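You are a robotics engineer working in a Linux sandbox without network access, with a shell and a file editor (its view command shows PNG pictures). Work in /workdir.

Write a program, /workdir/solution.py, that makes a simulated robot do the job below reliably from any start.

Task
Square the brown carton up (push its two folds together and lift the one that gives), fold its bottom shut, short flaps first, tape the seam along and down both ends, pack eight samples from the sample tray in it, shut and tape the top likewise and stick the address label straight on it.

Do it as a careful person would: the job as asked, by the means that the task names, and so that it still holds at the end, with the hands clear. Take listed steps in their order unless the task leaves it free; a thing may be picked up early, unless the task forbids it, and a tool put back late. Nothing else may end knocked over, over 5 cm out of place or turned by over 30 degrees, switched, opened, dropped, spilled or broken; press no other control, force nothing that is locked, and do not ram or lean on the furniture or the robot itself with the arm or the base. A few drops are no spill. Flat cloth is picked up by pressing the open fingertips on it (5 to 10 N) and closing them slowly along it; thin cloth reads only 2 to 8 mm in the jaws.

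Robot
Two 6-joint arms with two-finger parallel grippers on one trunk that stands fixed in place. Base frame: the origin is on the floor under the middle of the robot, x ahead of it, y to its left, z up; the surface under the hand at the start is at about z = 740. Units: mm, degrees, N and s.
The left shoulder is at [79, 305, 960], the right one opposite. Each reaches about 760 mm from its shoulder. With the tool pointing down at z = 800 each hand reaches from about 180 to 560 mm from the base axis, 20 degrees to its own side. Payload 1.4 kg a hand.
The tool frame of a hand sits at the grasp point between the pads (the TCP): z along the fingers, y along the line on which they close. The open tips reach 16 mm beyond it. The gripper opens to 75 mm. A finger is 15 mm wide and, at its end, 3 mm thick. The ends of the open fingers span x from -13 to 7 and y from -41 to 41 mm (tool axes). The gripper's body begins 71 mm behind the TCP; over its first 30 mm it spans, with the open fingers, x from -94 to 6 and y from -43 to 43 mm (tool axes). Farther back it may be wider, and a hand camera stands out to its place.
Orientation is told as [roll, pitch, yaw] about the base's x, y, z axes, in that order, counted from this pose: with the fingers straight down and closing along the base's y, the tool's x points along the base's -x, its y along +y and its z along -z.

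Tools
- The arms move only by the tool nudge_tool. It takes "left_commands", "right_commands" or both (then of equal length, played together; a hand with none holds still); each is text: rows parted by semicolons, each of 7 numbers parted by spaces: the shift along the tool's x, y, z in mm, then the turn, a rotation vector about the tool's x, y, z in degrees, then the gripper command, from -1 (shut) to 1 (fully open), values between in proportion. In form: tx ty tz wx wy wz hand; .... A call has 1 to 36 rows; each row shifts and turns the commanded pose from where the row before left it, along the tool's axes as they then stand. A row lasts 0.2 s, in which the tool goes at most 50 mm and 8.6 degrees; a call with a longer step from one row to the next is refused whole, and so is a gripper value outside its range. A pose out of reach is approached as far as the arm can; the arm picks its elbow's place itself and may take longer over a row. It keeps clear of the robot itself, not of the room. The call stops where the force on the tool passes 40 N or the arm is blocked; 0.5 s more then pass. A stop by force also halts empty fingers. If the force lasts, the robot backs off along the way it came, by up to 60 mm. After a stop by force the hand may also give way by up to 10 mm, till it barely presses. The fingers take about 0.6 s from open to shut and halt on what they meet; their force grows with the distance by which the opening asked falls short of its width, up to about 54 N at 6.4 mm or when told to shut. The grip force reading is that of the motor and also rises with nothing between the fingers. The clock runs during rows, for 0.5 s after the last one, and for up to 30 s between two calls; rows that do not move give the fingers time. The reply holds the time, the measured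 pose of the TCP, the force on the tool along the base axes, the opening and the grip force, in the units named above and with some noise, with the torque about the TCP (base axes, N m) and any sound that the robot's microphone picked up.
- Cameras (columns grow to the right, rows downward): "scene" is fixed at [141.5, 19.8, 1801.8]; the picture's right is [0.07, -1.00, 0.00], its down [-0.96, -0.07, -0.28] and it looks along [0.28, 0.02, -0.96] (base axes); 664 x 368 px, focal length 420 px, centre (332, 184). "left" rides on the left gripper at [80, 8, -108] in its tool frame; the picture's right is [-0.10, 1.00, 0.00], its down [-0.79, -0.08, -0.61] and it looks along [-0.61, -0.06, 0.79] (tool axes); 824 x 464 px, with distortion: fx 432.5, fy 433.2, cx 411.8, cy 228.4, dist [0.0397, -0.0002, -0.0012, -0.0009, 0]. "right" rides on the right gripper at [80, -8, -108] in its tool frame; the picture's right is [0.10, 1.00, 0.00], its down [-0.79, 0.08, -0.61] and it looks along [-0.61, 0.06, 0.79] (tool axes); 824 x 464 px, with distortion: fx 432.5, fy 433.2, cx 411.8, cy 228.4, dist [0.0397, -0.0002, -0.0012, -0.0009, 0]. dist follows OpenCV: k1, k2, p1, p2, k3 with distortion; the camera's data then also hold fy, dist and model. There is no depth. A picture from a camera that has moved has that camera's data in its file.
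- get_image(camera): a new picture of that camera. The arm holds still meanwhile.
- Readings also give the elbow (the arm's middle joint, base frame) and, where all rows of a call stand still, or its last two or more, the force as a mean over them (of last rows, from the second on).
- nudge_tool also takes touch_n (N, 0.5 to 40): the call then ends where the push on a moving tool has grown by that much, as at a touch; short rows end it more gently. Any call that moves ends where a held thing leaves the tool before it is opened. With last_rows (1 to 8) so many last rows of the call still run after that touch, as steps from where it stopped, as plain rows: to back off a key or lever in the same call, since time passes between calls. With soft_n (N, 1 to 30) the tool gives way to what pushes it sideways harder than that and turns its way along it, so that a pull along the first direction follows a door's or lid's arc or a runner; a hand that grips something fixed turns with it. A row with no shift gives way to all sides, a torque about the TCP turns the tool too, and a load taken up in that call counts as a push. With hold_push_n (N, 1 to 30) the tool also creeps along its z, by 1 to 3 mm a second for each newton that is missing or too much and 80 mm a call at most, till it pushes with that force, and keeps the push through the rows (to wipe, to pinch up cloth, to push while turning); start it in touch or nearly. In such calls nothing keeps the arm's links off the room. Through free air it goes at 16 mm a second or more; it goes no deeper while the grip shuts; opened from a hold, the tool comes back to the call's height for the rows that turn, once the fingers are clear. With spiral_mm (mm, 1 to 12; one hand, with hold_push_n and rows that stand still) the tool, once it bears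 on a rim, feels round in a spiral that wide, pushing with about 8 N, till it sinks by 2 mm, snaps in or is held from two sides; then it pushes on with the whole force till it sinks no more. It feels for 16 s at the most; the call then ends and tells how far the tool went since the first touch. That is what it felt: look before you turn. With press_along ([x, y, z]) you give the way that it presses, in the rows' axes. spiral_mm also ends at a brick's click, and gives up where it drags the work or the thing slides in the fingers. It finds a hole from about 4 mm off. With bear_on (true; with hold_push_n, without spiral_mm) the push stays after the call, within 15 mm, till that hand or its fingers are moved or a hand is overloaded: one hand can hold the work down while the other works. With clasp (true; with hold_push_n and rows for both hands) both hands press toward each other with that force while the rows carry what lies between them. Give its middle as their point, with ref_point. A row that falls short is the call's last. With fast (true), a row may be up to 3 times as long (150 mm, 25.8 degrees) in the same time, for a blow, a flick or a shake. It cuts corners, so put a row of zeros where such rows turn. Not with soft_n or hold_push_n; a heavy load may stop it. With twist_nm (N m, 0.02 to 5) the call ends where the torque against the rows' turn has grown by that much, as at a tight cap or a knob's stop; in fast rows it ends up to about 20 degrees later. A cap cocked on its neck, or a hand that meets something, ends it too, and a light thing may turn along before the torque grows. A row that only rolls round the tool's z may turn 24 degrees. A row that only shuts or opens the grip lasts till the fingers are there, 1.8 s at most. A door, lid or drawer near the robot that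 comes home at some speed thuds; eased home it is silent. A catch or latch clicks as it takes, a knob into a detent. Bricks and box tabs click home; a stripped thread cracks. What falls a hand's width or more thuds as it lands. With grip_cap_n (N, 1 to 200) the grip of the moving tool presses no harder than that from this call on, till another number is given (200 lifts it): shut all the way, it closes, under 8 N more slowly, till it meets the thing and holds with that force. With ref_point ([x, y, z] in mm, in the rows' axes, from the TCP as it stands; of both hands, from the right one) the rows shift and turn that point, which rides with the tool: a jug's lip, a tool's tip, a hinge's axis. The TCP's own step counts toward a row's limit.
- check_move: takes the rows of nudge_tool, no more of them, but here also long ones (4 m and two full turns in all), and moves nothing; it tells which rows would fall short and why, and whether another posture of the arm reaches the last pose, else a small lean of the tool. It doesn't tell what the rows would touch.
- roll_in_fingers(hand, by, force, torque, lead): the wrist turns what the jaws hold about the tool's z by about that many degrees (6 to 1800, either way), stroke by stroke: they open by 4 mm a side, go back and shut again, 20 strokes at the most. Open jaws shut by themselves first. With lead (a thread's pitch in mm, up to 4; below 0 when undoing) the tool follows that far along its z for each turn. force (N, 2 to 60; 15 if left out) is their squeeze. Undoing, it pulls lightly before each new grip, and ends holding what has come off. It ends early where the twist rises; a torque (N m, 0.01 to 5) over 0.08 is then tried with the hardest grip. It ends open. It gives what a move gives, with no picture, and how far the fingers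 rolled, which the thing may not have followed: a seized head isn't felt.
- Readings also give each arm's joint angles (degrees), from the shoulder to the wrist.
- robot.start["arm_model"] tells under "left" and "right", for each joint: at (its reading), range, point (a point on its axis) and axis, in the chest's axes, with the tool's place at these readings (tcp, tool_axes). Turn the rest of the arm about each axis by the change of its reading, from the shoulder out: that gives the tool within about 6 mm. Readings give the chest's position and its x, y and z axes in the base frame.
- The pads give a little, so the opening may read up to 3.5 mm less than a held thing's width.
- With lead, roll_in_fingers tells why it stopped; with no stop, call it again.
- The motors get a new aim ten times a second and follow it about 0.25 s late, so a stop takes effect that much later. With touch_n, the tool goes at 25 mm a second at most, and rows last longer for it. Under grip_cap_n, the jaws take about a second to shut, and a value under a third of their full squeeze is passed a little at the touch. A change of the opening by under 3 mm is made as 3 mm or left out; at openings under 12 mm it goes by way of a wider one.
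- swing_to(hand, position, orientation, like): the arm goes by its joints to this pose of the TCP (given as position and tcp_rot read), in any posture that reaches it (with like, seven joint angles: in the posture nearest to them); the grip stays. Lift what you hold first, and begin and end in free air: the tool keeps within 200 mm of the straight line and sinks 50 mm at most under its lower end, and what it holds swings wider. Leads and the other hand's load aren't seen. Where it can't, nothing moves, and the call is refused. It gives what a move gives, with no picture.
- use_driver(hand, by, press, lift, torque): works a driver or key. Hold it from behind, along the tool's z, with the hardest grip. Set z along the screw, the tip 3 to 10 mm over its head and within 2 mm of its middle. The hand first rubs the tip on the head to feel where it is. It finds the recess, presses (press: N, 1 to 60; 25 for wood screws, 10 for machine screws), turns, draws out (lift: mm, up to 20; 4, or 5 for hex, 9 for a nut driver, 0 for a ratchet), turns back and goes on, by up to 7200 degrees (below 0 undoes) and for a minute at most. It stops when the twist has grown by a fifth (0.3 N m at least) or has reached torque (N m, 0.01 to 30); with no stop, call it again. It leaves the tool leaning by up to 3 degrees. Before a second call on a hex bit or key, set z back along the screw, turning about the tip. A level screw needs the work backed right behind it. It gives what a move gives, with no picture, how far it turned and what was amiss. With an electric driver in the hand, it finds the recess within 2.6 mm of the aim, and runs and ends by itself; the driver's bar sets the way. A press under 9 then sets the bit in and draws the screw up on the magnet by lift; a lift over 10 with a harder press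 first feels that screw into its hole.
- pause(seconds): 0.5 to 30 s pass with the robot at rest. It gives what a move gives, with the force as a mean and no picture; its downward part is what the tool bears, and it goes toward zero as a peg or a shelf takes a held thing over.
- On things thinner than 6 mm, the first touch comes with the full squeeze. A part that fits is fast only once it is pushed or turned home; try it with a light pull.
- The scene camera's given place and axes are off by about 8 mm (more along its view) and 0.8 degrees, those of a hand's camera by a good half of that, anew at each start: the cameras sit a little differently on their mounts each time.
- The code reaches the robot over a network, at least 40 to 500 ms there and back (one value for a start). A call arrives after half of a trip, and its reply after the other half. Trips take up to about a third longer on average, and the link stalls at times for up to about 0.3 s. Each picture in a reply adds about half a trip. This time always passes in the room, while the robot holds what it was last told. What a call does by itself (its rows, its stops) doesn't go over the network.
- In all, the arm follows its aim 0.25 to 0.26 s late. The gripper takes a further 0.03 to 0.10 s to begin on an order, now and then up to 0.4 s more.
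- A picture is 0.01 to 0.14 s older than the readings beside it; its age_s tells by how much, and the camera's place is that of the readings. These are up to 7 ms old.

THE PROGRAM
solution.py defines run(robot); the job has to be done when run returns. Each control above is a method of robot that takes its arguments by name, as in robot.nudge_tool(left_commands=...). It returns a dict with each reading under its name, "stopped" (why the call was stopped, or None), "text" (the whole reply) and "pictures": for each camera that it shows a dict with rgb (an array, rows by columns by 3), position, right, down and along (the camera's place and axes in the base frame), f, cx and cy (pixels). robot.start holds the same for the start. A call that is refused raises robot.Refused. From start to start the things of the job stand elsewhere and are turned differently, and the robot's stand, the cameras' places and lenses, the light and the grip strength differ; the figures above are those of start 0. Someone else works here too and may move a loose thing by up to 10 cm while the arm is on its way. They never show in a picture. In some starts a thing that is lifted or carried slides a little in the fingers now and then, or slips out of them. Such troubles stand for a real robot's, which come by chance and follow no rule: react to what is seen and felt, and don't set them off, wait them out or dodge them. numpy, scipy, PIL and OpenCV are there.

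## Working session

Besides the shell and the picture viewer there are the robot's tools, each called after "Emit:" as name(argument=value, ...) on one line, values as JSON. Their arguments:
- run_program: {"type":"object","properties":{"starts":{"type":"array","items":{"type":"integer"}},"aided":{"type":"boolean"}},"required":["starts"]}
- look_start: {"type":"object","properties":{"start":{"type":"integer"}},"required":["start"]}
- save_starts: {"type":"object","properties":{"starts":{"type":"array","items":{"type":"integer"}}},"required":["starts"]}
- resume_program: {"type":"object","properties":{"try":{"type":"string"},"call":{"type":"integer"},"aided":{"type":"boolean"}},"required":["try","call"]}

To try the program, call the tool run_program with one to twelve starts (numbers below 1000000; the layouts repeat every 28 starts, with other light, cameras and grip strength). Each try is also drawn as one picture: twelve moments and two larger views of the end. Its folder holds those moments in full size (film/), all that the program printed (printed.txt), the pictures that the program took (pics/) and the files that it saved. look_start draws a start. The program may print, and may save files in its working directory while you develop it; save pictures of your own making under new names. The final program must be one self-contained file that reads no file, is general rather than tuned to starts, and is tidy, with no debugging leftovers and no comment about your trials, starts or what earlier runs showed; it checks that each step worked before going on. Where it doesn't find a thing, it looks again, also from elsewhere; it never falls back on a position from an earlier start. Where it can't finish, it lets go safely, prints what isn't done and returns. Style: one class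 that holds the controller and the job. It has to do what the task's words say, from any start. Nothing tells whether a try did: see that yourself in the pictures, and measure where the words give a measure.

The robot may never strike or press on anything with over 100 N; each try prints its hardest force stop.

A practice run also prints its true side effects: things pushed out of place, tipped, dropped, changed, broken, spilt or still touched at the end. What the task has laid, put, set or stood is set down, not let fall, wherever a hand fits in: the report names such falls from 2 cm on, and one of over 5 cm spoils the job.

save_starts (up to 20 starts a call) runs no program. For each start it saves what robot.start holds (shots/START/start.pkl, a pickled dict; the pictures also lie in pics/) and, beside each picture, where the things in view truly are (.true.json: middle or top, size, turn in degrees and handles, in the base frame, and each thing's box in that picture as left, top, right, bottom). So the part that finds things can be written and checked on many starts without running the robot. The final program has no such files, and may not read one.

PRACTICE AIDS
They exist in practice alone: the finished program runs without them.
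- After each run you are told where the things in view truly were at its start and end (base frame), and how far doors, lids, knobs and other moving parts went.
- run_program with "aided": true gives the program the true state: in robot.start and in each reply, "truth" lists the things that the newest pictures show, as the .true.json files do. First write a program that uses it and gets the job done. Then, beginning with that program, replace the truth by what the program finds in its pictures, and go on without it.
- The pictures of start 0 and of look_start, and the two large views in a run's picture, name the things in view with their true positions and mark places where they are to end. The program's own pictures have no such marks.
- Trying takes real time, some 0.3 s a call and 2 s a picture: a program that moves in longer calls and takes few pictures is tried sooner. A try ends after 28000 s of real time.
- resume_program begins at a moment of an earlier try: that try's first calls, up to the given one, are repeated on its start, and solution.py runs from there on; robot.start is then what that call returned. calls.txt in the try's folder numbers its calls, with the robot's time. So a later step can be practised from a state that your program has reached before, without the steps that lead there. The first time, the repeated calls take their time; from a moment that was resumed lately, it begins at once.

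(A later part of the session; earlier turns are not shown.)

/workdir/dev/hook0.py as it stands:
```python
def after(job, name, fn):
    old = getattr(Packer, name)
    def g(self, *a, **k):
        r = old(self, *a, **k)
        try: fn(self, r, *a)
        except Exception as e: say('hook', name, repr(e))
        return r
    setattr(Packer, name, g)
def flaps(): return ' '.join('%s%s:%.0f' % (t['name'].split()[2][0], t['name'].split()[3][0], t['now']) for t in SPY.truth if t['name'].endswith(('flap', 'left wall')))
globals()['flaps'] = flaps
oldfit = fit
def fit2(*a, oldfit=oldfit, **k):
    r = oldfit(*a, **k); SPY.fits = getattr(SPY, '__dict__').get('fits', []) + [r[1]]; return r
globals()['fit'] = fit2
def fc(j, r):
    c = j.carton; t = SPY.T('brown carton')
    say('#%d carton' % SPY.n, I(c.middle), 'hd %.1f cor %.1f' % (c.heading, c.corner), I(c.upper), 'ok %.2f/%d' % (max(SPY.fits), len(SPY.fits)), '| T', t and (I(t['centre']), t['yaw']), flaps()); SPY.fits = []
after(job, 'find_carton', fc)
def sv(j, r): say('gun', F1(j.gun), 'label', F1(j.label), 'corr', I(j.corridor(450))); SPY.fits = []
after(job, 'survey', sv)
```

View /workdir/tmp/a.png

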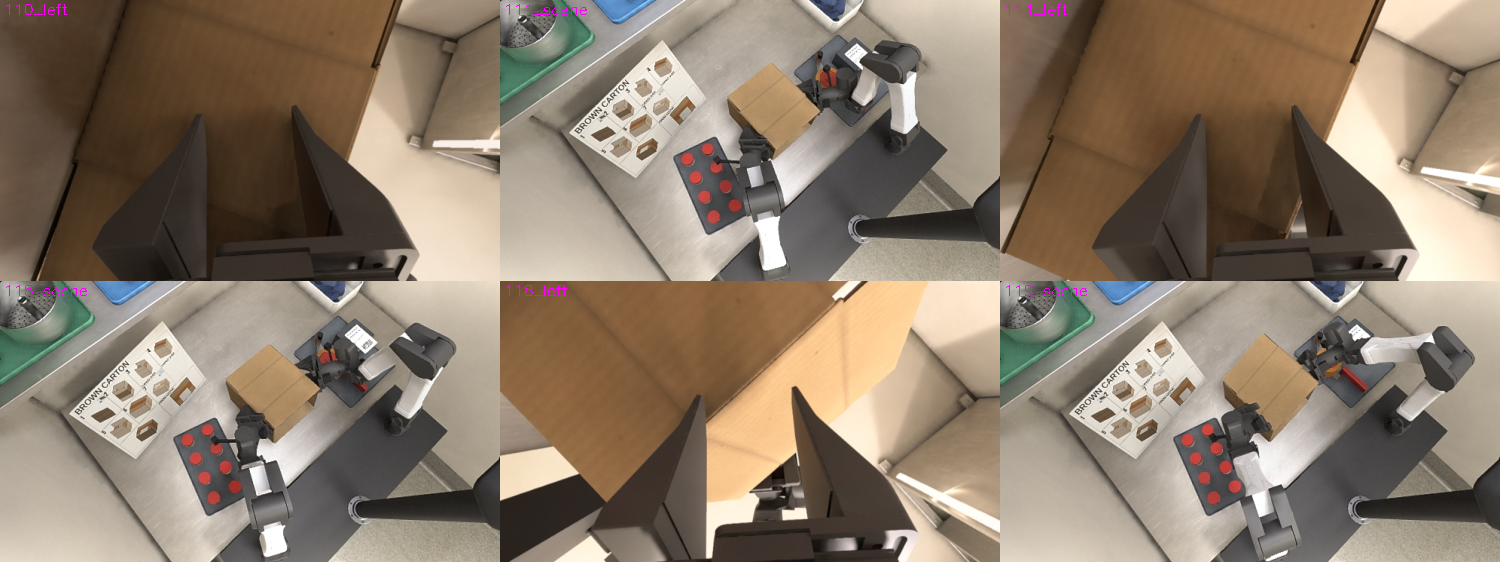

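```bash
cd /workdir && cp dev/hook0.py dev/hook.py && wc src/*
```

```text
  159   875  5592 src/a_math.py
   71   461  3208 src/b_shapes.py
  185  1194  9236 src/c_vision.py
  160  1093  8863 src/d_ctl.py
  136   931  8145 src/e_see.py
  101   772  5819 src/f_square.py
    3     9   117 src/y_run.py
  815  5335 40980 total
```

```bash
cd /workdir && cat src/a_math.py src/b_shapes.py
```

```text
"""Squares, tapes, packs and labels a carton with two arms. Units: mm, degrees, N and s."""
from itertools import combinations, product
from types import SimpleNamespace as Record

import cv2
import numpy as np
from scipy.optimize import least_squares

HANDS = ('left', 'right')
CAMERAS = (*HANDS, 'scene')
SIDE = {'left': 1, 'right': -1}
X, Y, Z = np.eye(3)
NONE = np.zeros(3)

# The arms: joint ranges, link lengths and weights (N), stiffness of the motors (N m/rad),
# and the give (degrees per N m) and play (degrees) of the gears, which the readings leave out.
LOW = np.array([-148, -88, 24, -87, 3, -117.0])
HIGH = np.array([173, 118, 162, 87, 177, 117.0])
UPPER, FORE, CRANK = 264.0, np.hypot(245, 60), np.degrees(np.arctan2(60, 245))
WEIGHTS = np.array([0, 11.8, 8.8, 4.4, 3.4, 6.9])
STIFFNESS = np.array([300, 300, 300, 14, 12.5, 12])
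GIVE = np.array([0, 0.045, 0.045, 0.42, 0.5, 0])
PLAY = np.array([0, 0, 0, 0.15, 0.16, 0])
DOWN = np.diag([-1.0, 1.0, -1.0])
WRIST = np.array([-44, 0, -166.3])
TIP = np.array([0, 0, 16.0])


def vec(*parts):
    return np.array(parts, float)


def norm(v):
    return np.linalg.norm(v, axis=-1)


def unit(v):
    return v / (norm(v)[..., None] + 1e-12)


def sin(a):
    return np.sin(np.radians(a))


def cos(a):
    return np.cos(np.radians(a))


def bearing(v):
    return np.degrees(np.arctan2(v[1], v[0]))


def wrap(a, period=360):
    return (a + period / 2) % period - period / 2


def rx(a):
    return np.array([[1, 0, 0], [0, cos(a), -sin(a)], [0, sin(a), cos(a)]])


def ry(a):
    return np.array([[cos(a), 0, sin(a)], [0, 1, 0], [-sin(a), 0, cos(a)]])


def rz(a):
    return np.array([[cos(a), -sin(a), 0], [sin(a), cos(a), 0], [0, 0, 1]])


def rotation(turn):
    return cv2.Rodrigues(np.radians(np.asarray(turn, float)))[0]


def turn_of(R):
    return np.degrees(cv2.Rodrigues(R)[0].ravel())


def chain(hand, q):
    """The TCP, the tool's axes, and a point on and the direction of each joint's axis."""
    side = SIDE[hand]
    swing = rz(-side * q[0])
    shoulder = vec(60, 300 * side, 960) + 20 * swing[:, 0]
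    elbow = shoulder + swing @ ry(q[1]) @ vec(0, 0, UPPER)
    cuff = elbow + swing @ ry(q[1] + q[2] - 90) @ vec(245, 0, 60)
    bent = swing @ ry(q[1] + q[2] + q[3] - 180)
    wrist = cuff - 74 * bent[:, 2]
    R = bent @ rx(side * (q[4] - 90)) @ rz(side * q[5]) @ DOWN
    points = np.array([vec(60, 300 * side, 960), shoulder, elbow, cuff, wrist, wrist])
    axes = np.array([-side * Z, *[swing[:, 1]] * 3, side * bent[:, 0], -side * R[:, 2]])
    return wrist - R @ WRIST, R, points, axes


def solve(hand, p, R):
    """The joint angles for a pose of the TCP, whatever their ranges."""
    side = SIDE[hand]
    wrist = p + R @ WRIST - vec(60, 300 * side, 960)
    M = rz(-bearing(wrist)) @ R @ DOWN
    pitch = bearing((M[2, 2], M[0, 2]))
    out, up = norm(wrist[:2]) - 20 + 74 * sin(pitch), wrist[2] + 74 * cos(pitch)
    bend = np.degrees(np.arccos(np.clip((out ** 2 + up ** 2 - UPPER ** 2 - FORE ** 2) / (2 * UPPER * FORE), -1, 1)))
    lean = bearing((up, out)) - bearing((UPPER + FORE * cos(bend), FORE * sin(bend)))
    return vec(-side * bearing(wrist), lean, bend + CRANK, pitch + 180 - lean - bend - CRANK,
               90 - side * np.degrees(np.arcsin(np.clip(M[1, 2], -1, 1))), side * bearing((M[1, 1], M[1, 0])))


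def sag(hand, q):
    """How far the arm's weight turns each joint beyond its reading."""
    _, R, points, axes = chain(hand, q)
    middles = np.vstack([(points[:3] + points[1:4]) / 2, points[4] + 40 * SIDE[hand] * axes[4], points[4],
                         points[4] + 70 * R[:, 2]])
    torque = np.array([axes[j] @ np.cross(WEIGHTS[j:] @ (middles[j:] - points[j]), -Z) for j in range(6)]) / 1000
    return GIVE * torque + PLAY * np.tanh(torque / 0.05)


def place(hand, q, errors):
    """Where the tool truly is at the readings q, for an arm with these errors (see ERROR_SIZES)."""
    p, R, points, _ = chain(hand, q + sag(hand, q) + errors[:6])
    tilt = rotation([*errors[9:11], 0])
    return points[0] + errors[6:9] + tilt @ (p - points[0]), tilt @ R


def pose(point, R, grip=None, at=TIP, force=NONE):
    """A goal: the tool's point `at` lies at `point` and pushes there with `force`; `grip` is the opening."""
    return Record(p=point - R @ at, R=R, grip=grip, at=at, force=force)


def shifted(goal, shift=NONE, back=0, grip=None):
    """The same goal without its force, moved by `shift` and drawn back along the fingers."""
    return pose(goal.p + shift + goal.R @ (goal.at - back * Z), goal.R, goal.grip if grip is None else grip, goal.at)


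def between(a, b, t):
    start, end = a.p + a.R @ b.at, b.p + b.R @ b.at
    return pose(start + t * (end - start), a.R @ rotation(t * turn_of(a.R.T @ b.R)), b.grip, b.at,
                a.force + t * (b.force - a.force))


def shares(count):
    """Even steps up to 1, at least `count` of them."""
    return np.linspace(0, 1, int(count) + 2)[1:]


def row(hand, a, b):
    """The shift and turn along the tool's axes from one set of joint angles to another."""
    (p, R, _, _), (next_p, next_R, _, _) = chain(hand, a), chain(hand, b)
    return np.r_[R.T @ (next_p - p), turn_of(R.T @ next_R)]


def inward(hand, lean):
    """A hand that points down and toward the other one, with its camera on the outside."""
    return rx(-SIDE[hand] * lean) @ rz(-90 * SIDE[hand]) @ DOWN


def outward(hand, point):
    """The heading of a point as seen from an arm's base."""
    return bearing(point - vec(60, 300 * SIDE[hand], 0))


def altered(record, **changes):
    return Record(**{**vars(record), **changes})


def block(*spans):
    return np.array(list(product(*spans)), float)


def drum(x, y, radius, heights):
    return np.array([[x + radius * cos(a), y + radius * sin(a), z] for a in range(0, 360, 15) for z in heights])


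def hand_bodies(opening):
    """Two fingers, the gripper's body, its motor and the camera, as convex bodies in the tool's frame."""
    finger = np.vstack([block((-6, 6), (0, 3), (16,)), block((-44, 7), (0, 16), (-42,)),
                        block((-92, 7), (0, 21), (-58, -71))]) + opening / 2 * Y
    return [finger, finger * vec(1, -1, 1), block((-94, 6), (-43, 43), (-71, -101)),
            block((-73, -15), (-29, 29), (-101, -195)), block((72, 104), (-24, 24), (-103, -135))]


TABLE, SAMPLE_TOP, LABEL_HEIGHT, GUN_HEIGHT = 740.0, 791.0, 820.0, 774.0
# The carton: half its inner length and width, half its height between the long flaps' creases, a flap, the board.
LONG, WIDE, TALL, FLAP, BOARD = 110.0, 75.0, 56.5, 75.0, 3.5
# The tape gun as it lies, from its middle, with x toward its roller.
HANDLE, ROLLER = vec(-93, -17, 0), vec(140, -50, 0)


def laid(bodies, x, y, z, heading):
    return [vec(x, y, z) + body @ rz(heading).T for body in bodies]


def cap_shape(x, y, heading=0):
    return laid([drum(0, 0, 22.6, (-9.5, 0))], x, y, SAMPLE_TOP, heading)


def label_shape(x, y, heading, z=LABEL_HEIGHT):
    return laid([block((-57, 57), (-38, 38), (0,))], x, y, z, heading)


def gun_shape(x, y, heading):
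    """The gun's red parts: its handle and the hub of its roll."""
    return laid([block((-151, -26), (-27.5, -6.5), (-15, 15)), drum(36, 9, 37.3, (25,))], x, y, GUN_HEIGHT, heading)


def boards(corner, upper, lower):
    """The carton about its middle, x along its length. Its flaps' angles go: right, far end, left, near end."""
    corners = block((-1, 1), (-1, 1))[[0, 2, 3, 1]] @ [LONG * X, WIDE * rz(corner) @ X]
    parts = []
    for k, ends in enumerate(np.stack([corners, np.roll(corners, -1, 0)], 1)):
        along = unit(ends[1] - ends[0])
        out = np.cross(along, Z)
        middle, half = ends.mean(0) + BOARD / 2 * out, norm(ends[1] - ends[0]) / 2
        parts.append(middle + block((-half, half), (-BOARD / 2, BOARD / 2), (-TALL, TALL)) @ [along, out, Z])
        for up, angle in ((Z, upper[k]), (-Z, lower[k])):
            axes = [along, cos(angle) * out + sin(angle) * up, cos(angle) * up - sin(angle) * out]
            parts.append(middle + (TALL - k % 2 * BOARD) * up
                         + block((2 - half, half - 2), (-BOARD / 2, BOARD / 2), (0, FLAP)) @ axes)
    return parts


def carton_shape(carton):
    """The carton as it rests on the table: on its lower 'flaps', on a long 'side' or on an 'end'."""
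    attitude = {'flaps': np.eye(3), 'side': rx(90), 'end': ry(90) @ rz(90 - carton.corner)}[carton.on]
    parts = np.array(boards(carton.corner, carton.upper, carton.lower)) @ attitude.T
    return laid(parts, *carton.middle[:2], TABLE - parts[..., 2].min(), carton.heading)


def flat_carton(x, y, heading):
    return Record(middle=vec(x, y, TABLE), heading=heading, corner=2, on='side', upper=np.zeros(4), lower=np.zeros(4))


def flat_shape(x, y, heading):
    return carton_shape(flat_carton(x, y, heading))
```

```bash
cd /workdir && cat src/d_ctl.py src/f_square.py src/y_run.py
```

```text
HOME = vec(0, 5, 95, 70, 90, 0)
SURVEY = np.array([
    (5, 25, 60, 70, 120, -100), (25, 40, 70, 65, 95, -95), (30, -5, 145, 40, 145, -90), (45, 0, 140, -5, 130, -95),
    (15, 0, 135, -55, 30, -85), (15, 25, 130, -45, 140, 85), (-25, 10, 105, 10, 35, -35), (10, 30, 85, 30, 35, -65),
    (30, 0, 120, 50, 40, -5), (-25, 0, 140, 10, 35, 45), (10, 35, 100, 10, 25, 105), (10, 45, 80, 55, 20, 95),
    (-25, 0, 110, 80, 40, 110), (40, 5, 105, 75, 95, 70), (25, 30, 80, 65, 125, 75), (25, 30, 70, 40, 105, 40)], float)


class Packer:
    """The controller and the job. A step that cannot be done raises RuntimeError."""

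    def __init__(self, robot):
        self.robot = robot
        self.reply = robot.start
        self.heard = ''
        self.errors = {camera: np.zeros(len(ERROR_SIZES)) for camera in CAMERAS}
        self.sent = {hand: solve(hand, *self.reading(hand)) for hand in HANDS}
        self.goal = {hand: self.posture(hand, self.sent[hand], 75) for hand in HANDS}
        self.grip = dict.fromkeys(HANDS, 75)
        self.load = dict.fromkeys(HANDS)
        self.balance = {camera: np.ones(3) for camera in CAMERAS}
        self.carton = self.gun = self.label = self.samples = self.trays = None
        self.mounts = {'scene': (robot.start['pictures']['scene']['position'],
                                 camera_axes(robot.start['pictures']['scene']))}
        for hand in HANDS:
            (p, R), shot = self.reading(hand), robot.start['pictures'][hand]
            self.mounts[hand] = R.T @ (shot['position'] - p), R.T @ camera_axes(shot)

    # Moving the arms

    def reading(self, hand):
        roll, pitch, yaw = self.reply[hand + '_tcp_rot']
        return vec(*self.reply[hand + '_position']), rz(yaw) @ ry(pitch) @ rx(roll) @ DOWN

    def where(self, hand, at=TIP):
        """The true place of a point of the tool, and the tool's axes."""
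        q = solve(hand, *self.reading(hand))
        p, R = place(hand, q + GIVE * STIFFNESS * np.radians(q - self.sent[hand]), self.errors[hand])
        return p + R @ at, R

    def opening(self, hand):
        return self.reply[hand + '_grip_width']

    def posture(self, hand, q, grip=None):
        p, R = place(hand, q, self.errors[hand])
        return pose(p + R @ TIP, R, grip)

    def joints(self, hand, goal):
        """The readings that put the tool at a goal. Beyond a joint's range, its place counts for more than its turn."""
        errors, base = self.errors[hand], vec(60, 300 * SIDE[hand], 960)
        tilt = rotation([*errors[9:11], 0])
        q = solve(hand, base + tilt.T @ (goal.p - base - errors[6:9]), tilt.T @ goal.R) - errors[:6]
        q -= sag(hand, q)
        if np.all((LOW < q) & (q < HIGH)):
            return q

        def fault(angles):
            p, R = place(hand, angles, errors)
            return np.r_[3 * (p - goal.p + (R - goal.R) @ goal.at), turn_of(R @ goal.R.T)]
        return least_squares(fault, np.clip(q, LOW + 1, HIGH - 1), bounds=(LOW, HIGH), ftol=1e-3, max_nfev=15).x

    def command(self, hand, goal):
        """The angles to ask of the soft joints, so that they reach a goal under its force and the hand's load."""
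        q = self.joints(hand, goal)
        p, R, points, axes = chain(hand, q)
        moments = np.cross(p + R @ goal.at - points, goal.force)
        if self.load[hand]:
            moments += np.cross(p + R @ self.load[hand].middle - points, self.load[hand].weight * Z)
        return np.clip(q + (axes * moments).sum(1) / 1000 * (np.degrees(1 / STIFFNESS) + GIVE), LOW - 1, HIGH + 1)

    def note(self, reply):
        self.reply = reply
        self.heard += ' '.join(line for line in reply['text'].splitlines() if line.startswith('heard'))

    def wait(self, seconds):
        self.note(self.robot.pause(seconds=seconds))

    def anchor(self, hand, q):
        """Go to a posture by an absolute move, so that the pose from which the rows count is known."""
        p, R, _, _ = chain(hand, q)
        M = R @ DOWN
        angles = [bearing((M[2, 2], M[2, 1])), -np.degrees(np.arcsin(M[2, 0])), bearing(M[:, 0])]
        self.note(self.robot.swing_to(hand=hand, position=p.tolist(), orientation=vec(*angles).tolist(),
                                      like=np.insert(q, 2, 0).tolist()))
        self.sent[hand], self.goal[hand] = q, self.posture(hand, q)

    def play(self, paths, **options):
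        """Play a list of goals for each hand, a row or more for each goal."""
        rows = {hand: [] for hand in paths}
        for k in range(max(map(len, paths.values()))):
            ends, count = {}, 0
            for hand, path in paths.items():
                goal = self.goal[hand] = path[min(k, len(path) - 1)]
                self.grip[hand] = self.grip[hand] if goal.grip is None else goal.grip
                ends[hand] = self.command(hand, goal)
                step = row(hand, self.sent[hand], ends[hand])
                count = max(count, norm(step[:3]) / 42, norm(step[3:]) / 7.5)
            for hand, end in ends.items():
                angles = np.linspace(self.sent[hand], end, int(count) + 2)
                rows[hand] += [' '.join(f'{v:.4f}' for v in (*row(hand, a, b), self.grip[hand] / 37.5 - 1))
                               for a, b in zip(angles, angles[1:])]
                self.sent[hand] = end
        for k in range(0, max(map(len, rows.values())), 36):
            self.note(self.robot.nudge_tool(**{hand + '_commands': ';'.join(rows[hand][k:k + 36]) for hand in rows},
                                            **options))
            trouble = self.reply['stopped'] or ' '.join(key for key in self.reply if 'out of reach' in key)
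            if trouble:
                for hand in paths:
                    self.sent[hand] = solve(hand, *self.reading(hand))
                    self.goal[hand] = self.posture(hand, self.sent[hand])
                raise RuntimeError(trouble)

    def move(self, step=20, turn=6, cap=None, **goals):
        """Go straight through each hand's goal or list of goals, by at most `step` mm and `turn` degrees a row."""
        lists = {hand: [self.goal[hand]] + (way if isinstance(way, list) else [way]) for hand, way in goals.items()}
        paths = {hand: [] for hand in goals}
        for k in range(1, min(map(len, lists.values()))):
            legs = {hand: way[k - 1:k + 1] for hand, way in lists.items()}
            count = max(max(norm(b.p - a.p + (b.R - a.R) @ b.at) / step, norm(turn_of(a.R.T @ b.R)) / turn,
                            norm(b.force - a.force) / 3) for a, b in legs.values())
            for hand, (a, b) in legs.items():
                paths[hand] += [between(a, b, t) for t in shares(count)]
        self.play(paths, **({'grip_cap_n': cap} if cap else {}))

    def jaws(self, hand, opening, cap=None):
        """Set the jaws where the hand stands; tells how far open they stay."""
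        self.move(cap=cap, **{hand: [altered(self.goal[hand], grip=opening)] * 4})
        return self.opening(hand)

    def both(self, goal, stations, **options):
        """Move both hands through goal(hand, *station) for each station."""
        self.move(**{hand: [goal(hand, *station) for station in stations] for hand in HANDS}, **options)

    def lack(self, hand, goal):
        """How far the hand and its load would have to rise to be clear of all that is on the table."""
        points = np.vstack(hand_bodies(self.grip[hand]) + ([self.load[hand].points] if self.load[hand] else []))
        points = goal.p + points @ goal.R.T
        heights = LABEL_HEIGHT + 15
        if self.carton:
            axes = rz(self.carton.heading)
            corners, local = np.vstack(carton_shape(self.carton)) @ axes, points @ axes
            away = norm((local - np.clip(local, corners.min(0), corners.max(0)))[:, :2])
            heights = np.maximum(heights, corners[:, 2].max() + 18 - 8 * np.maximum(away - 22, 0))
        return max(0, np.max(heights - points[:, 2]))

    def travel(self, **goals):
        """Swing the hands to goals in free air, over whatever is in the way."""
        ends = {hand: (self.joints(hand, self.goal[hand]), self.joints(hand, goal)) for hand, goal in goals.items()}
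        count = int(max(abs(b - a).max() for a, b in ends.values()) / 5) + 3
        paths = {}
        for hand, goal in goals.items():
            way = [self.posture(hand, q) for q in np.linspace(*ends[hand], count)]
            lack = np.array([self.lack(hand, station) for station in way])
            lack = np.max([lack, np.r_[lack[1:], 0], np.r_[0, lack[:-1]]], axis=0)
            lift = np.minimum(np.maximum.accumulate(lack), np.maximum.accumulate(lack[::-1])[::-1])
            paths[hand] = [shifted(station, rise * Z, grip=goal.grip if k else None)
                           for k, (station, rise) in enumerate(zip(way, lift))] + [way[-1]]
        self.move(step=40, turn=7, **paths)

    # Squaring and turning the carton

    def corridor(self, x):
        """The right and left bounds of the free table between the trays, for a carton at this x."""
        return [SIDE[hand] * np.min(SIDE[hand] * rim[:, 1] + 2 * np.maximum(abs(rim[:, 0] - x) - 135, 0))
                for hand, rim in sorted(self.trays.items(), reverse=True)]

    def spot_near(self, x, y, room=145):
        """A place for the carton's middle, with so much room to either tray."""
        right, left = self.corridor(x)
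        return vec(x, np.clip(y, right + room, left - room), self.carton.middle[2])

    def line_up(self):
        """Slide the flat carton to where both hands have room at its folds."""
        x = max(range(420, 471, 10), key=lambda x: min(np.ptp(self.corridor(x)), 450) - abs(x - 450) / 9)
        right, left = self.corridor(x)
        spot = vec(x, min(left - 185 - min(0.4 * (left - right - 370), 28), max(right + 245, 0)), TABLE)
        for _ in range(4):
            self.find_carton()
            start, turn = self.carton.middle, self.carton.heading + 90
            if abs(turn) < 2.5 and norm((start - spot)[:2] * (0.5, 1)) < 8:
                return

            def press(hand, t, height, force=0):
                M = rz(turn * (1 - t))
                point = (start + t * (spot - start)) * vec(1, 1, 0) + M @ vec(0, 110 * SIDE[hand], TABLE + height)
                return pose(point, M @ ry(-12) @ DOWN, 30, vec(3, 0, 16), -force * Z)
            self.travel(**{hand: press(hand, 0, 40) for hand in HANDS})
            self.both(press, [(0, 10), (0, 10, 7), *[(t, 10, 7) for t in shares(5)], (1, 10), (1, 40)], step=8)
        raise RuntimeError('the flat carton does not slide into place')

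    def squeeze(self, raised):
        """Push the folds together, lift the right one, and go on past square so that the carton stays open."""
        M, side = rz(self.carton.heading + 90), SIDE.get
        fold = self.carton.middle * vec(1, 1, 0) + M @ vec(-10, LONG + WIDE, TABLE)
        floor = dict.fromkeys(HANDS, 0)

        def tip(hand, y, z, lean=20, force=NONE):
            return pose(fold + M @ vec(0, y, z + floor[hand]), M @ rx(-side(hand) * lean) @ DOWN, 0,
                        vec(-2, -3 * side(hand), 16), M @ force)

        def beside(hand, z, force=0):
            return tip(hand, side(hand) * (LONG + WIDE + 9) - LONG - WIDE, z, 16 + 4 * side(hand), -force * Z)

        def pushing(hand, corner, force, slide=0, gap=0):
            if hand == 'left':
                return tip(hand, -slide, 2, 20 + corner / 10, -force * Y)
            notch = vec(0, -2 * LONG - (2 * WIDE + gap) * cos(corner), (2 * WIDE + gap) * sin(corner))
            return tip(hand, notch[1] - slide, notch[2] + BOARD + raised, np.interp(corner, (70, 110), (20, 10)),
                       -force * unit(notch))
        self.travel(**{hand: beside(hand, 30) for hand in HANDS})
        self.both(beside, [(0,), (-1, 6)], step=6)
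        floor = {hand: self.where(hand, self.goal[hand].at)[0][2] - TABLE for hand in HANDS}
        self.move(left=beside('left', 3), right=beside('right', 9))
        self.both(pushing, [(2, 2), (3.2, 10)], step=4)
        for station in ((5, 20), (10, 20), (20, 15)):
            self.both(pushing, [station], step=8)
        right, left = self.corridor(fold[0])
        slide = np.clip(fold[1] - LONG - (left + right) / 2, 20, 70)
        self.both(pushing, [(35, 12), (50, 10, slide / 3), (65, 8, slide * 2 / 3), (80, 7, slide), (90, 6, slide),
                            (100, 4, slide, -2)], step=8)
        self.move(left=[tip('left', 15 - slide, 20, 30), tip('left', 40 - slide, 190, 30), tip('left', 190, 190, 0)])
        self.move(right=[pushing('right', corner, 0, slide, -2) for corner in (110, 120, 128, 134, 139)], step=8)
        self.wait(3)
        self.move(right=[pushing('right', corner, 0, slide, 4) for corner in range(130, 60, -10)], step=6)
        self.move(right=shifted(self.goal['right'], 40 * Z))
        self.carton = altered(self.carton, middle=fold + M @ vec(10, -LONG - slide - 5, 0), corner=86)

    def square_up(self):
        self.line_up()
        self.squeeze(0)
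        self.find_carton()

    def clasp(self, half, pitch, grip, stations):
        """Take the carton between both hands, `grip` off its middle; carry it through (middle, turn, tip) stations."""
        def hold(hand, middle, turn, tip, gap=0, force=6):
            M = rz(turn) @ ry(tip)
            return pose(middle + M @ (grip + SIDE[hand] * (half + gap) * Y), M @ ry(pitch) @ inward(hand, 51), 50,
                        vec(-5, 0, 16), -SIDE[hand] * force * M @ Y)
        first = (self.carton.middle, wrap(self.carton.heading, 90), 0)
        self.travel(**{hand: hold(hand, *first, 45, 0) for hand in HANDS})
        self.both(hold, [(*first, 0, 0), first], step=10)
        self.both(hold, stations[:-1], step=15, turn=5)
        self.both(hold, [stations[-1], (*stations[-1], 0, 0), (*stations[-1], 10, 0)], step=4)
        self.both(hold, [(*stations[-1], 45, 0)])

    def tip_over(self, half, grip, x, **then):
        """Tip the carton a quarter turn away from the robot."""
        start, turn = self.carton.middle, wrap(self.carton.heading, 90)
        corners = (np.vstack(carton_shape(self.carton)) - start) @ rz(turn)
        spot = self.spot_near(x, 0)

        def station(t, above):
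            middle = start + t * (spot - start) - (ry(90 * t) @ grip - grip)
            return vec(*middle[:2], TABLE + above - np.min(corners @ ry(90 * t)[2])), turn * (1 - t), 90 * t
        self.clasp(half, -66, grip, [station(t, 12) for t in np.linspace(0, 1, 10)] + [station(1, -3)])
        self.find_carton(middle=station(1, 0)[0], **then)

    def stand_up(self):
        self.tip_over(LONG + BOARD, 15 * Z, 410, on='flaps', heading=90)

    def steps(self):
        return [('survey', self.survey), ('square', self.square_up), ('stand', self.stand_up)]
```

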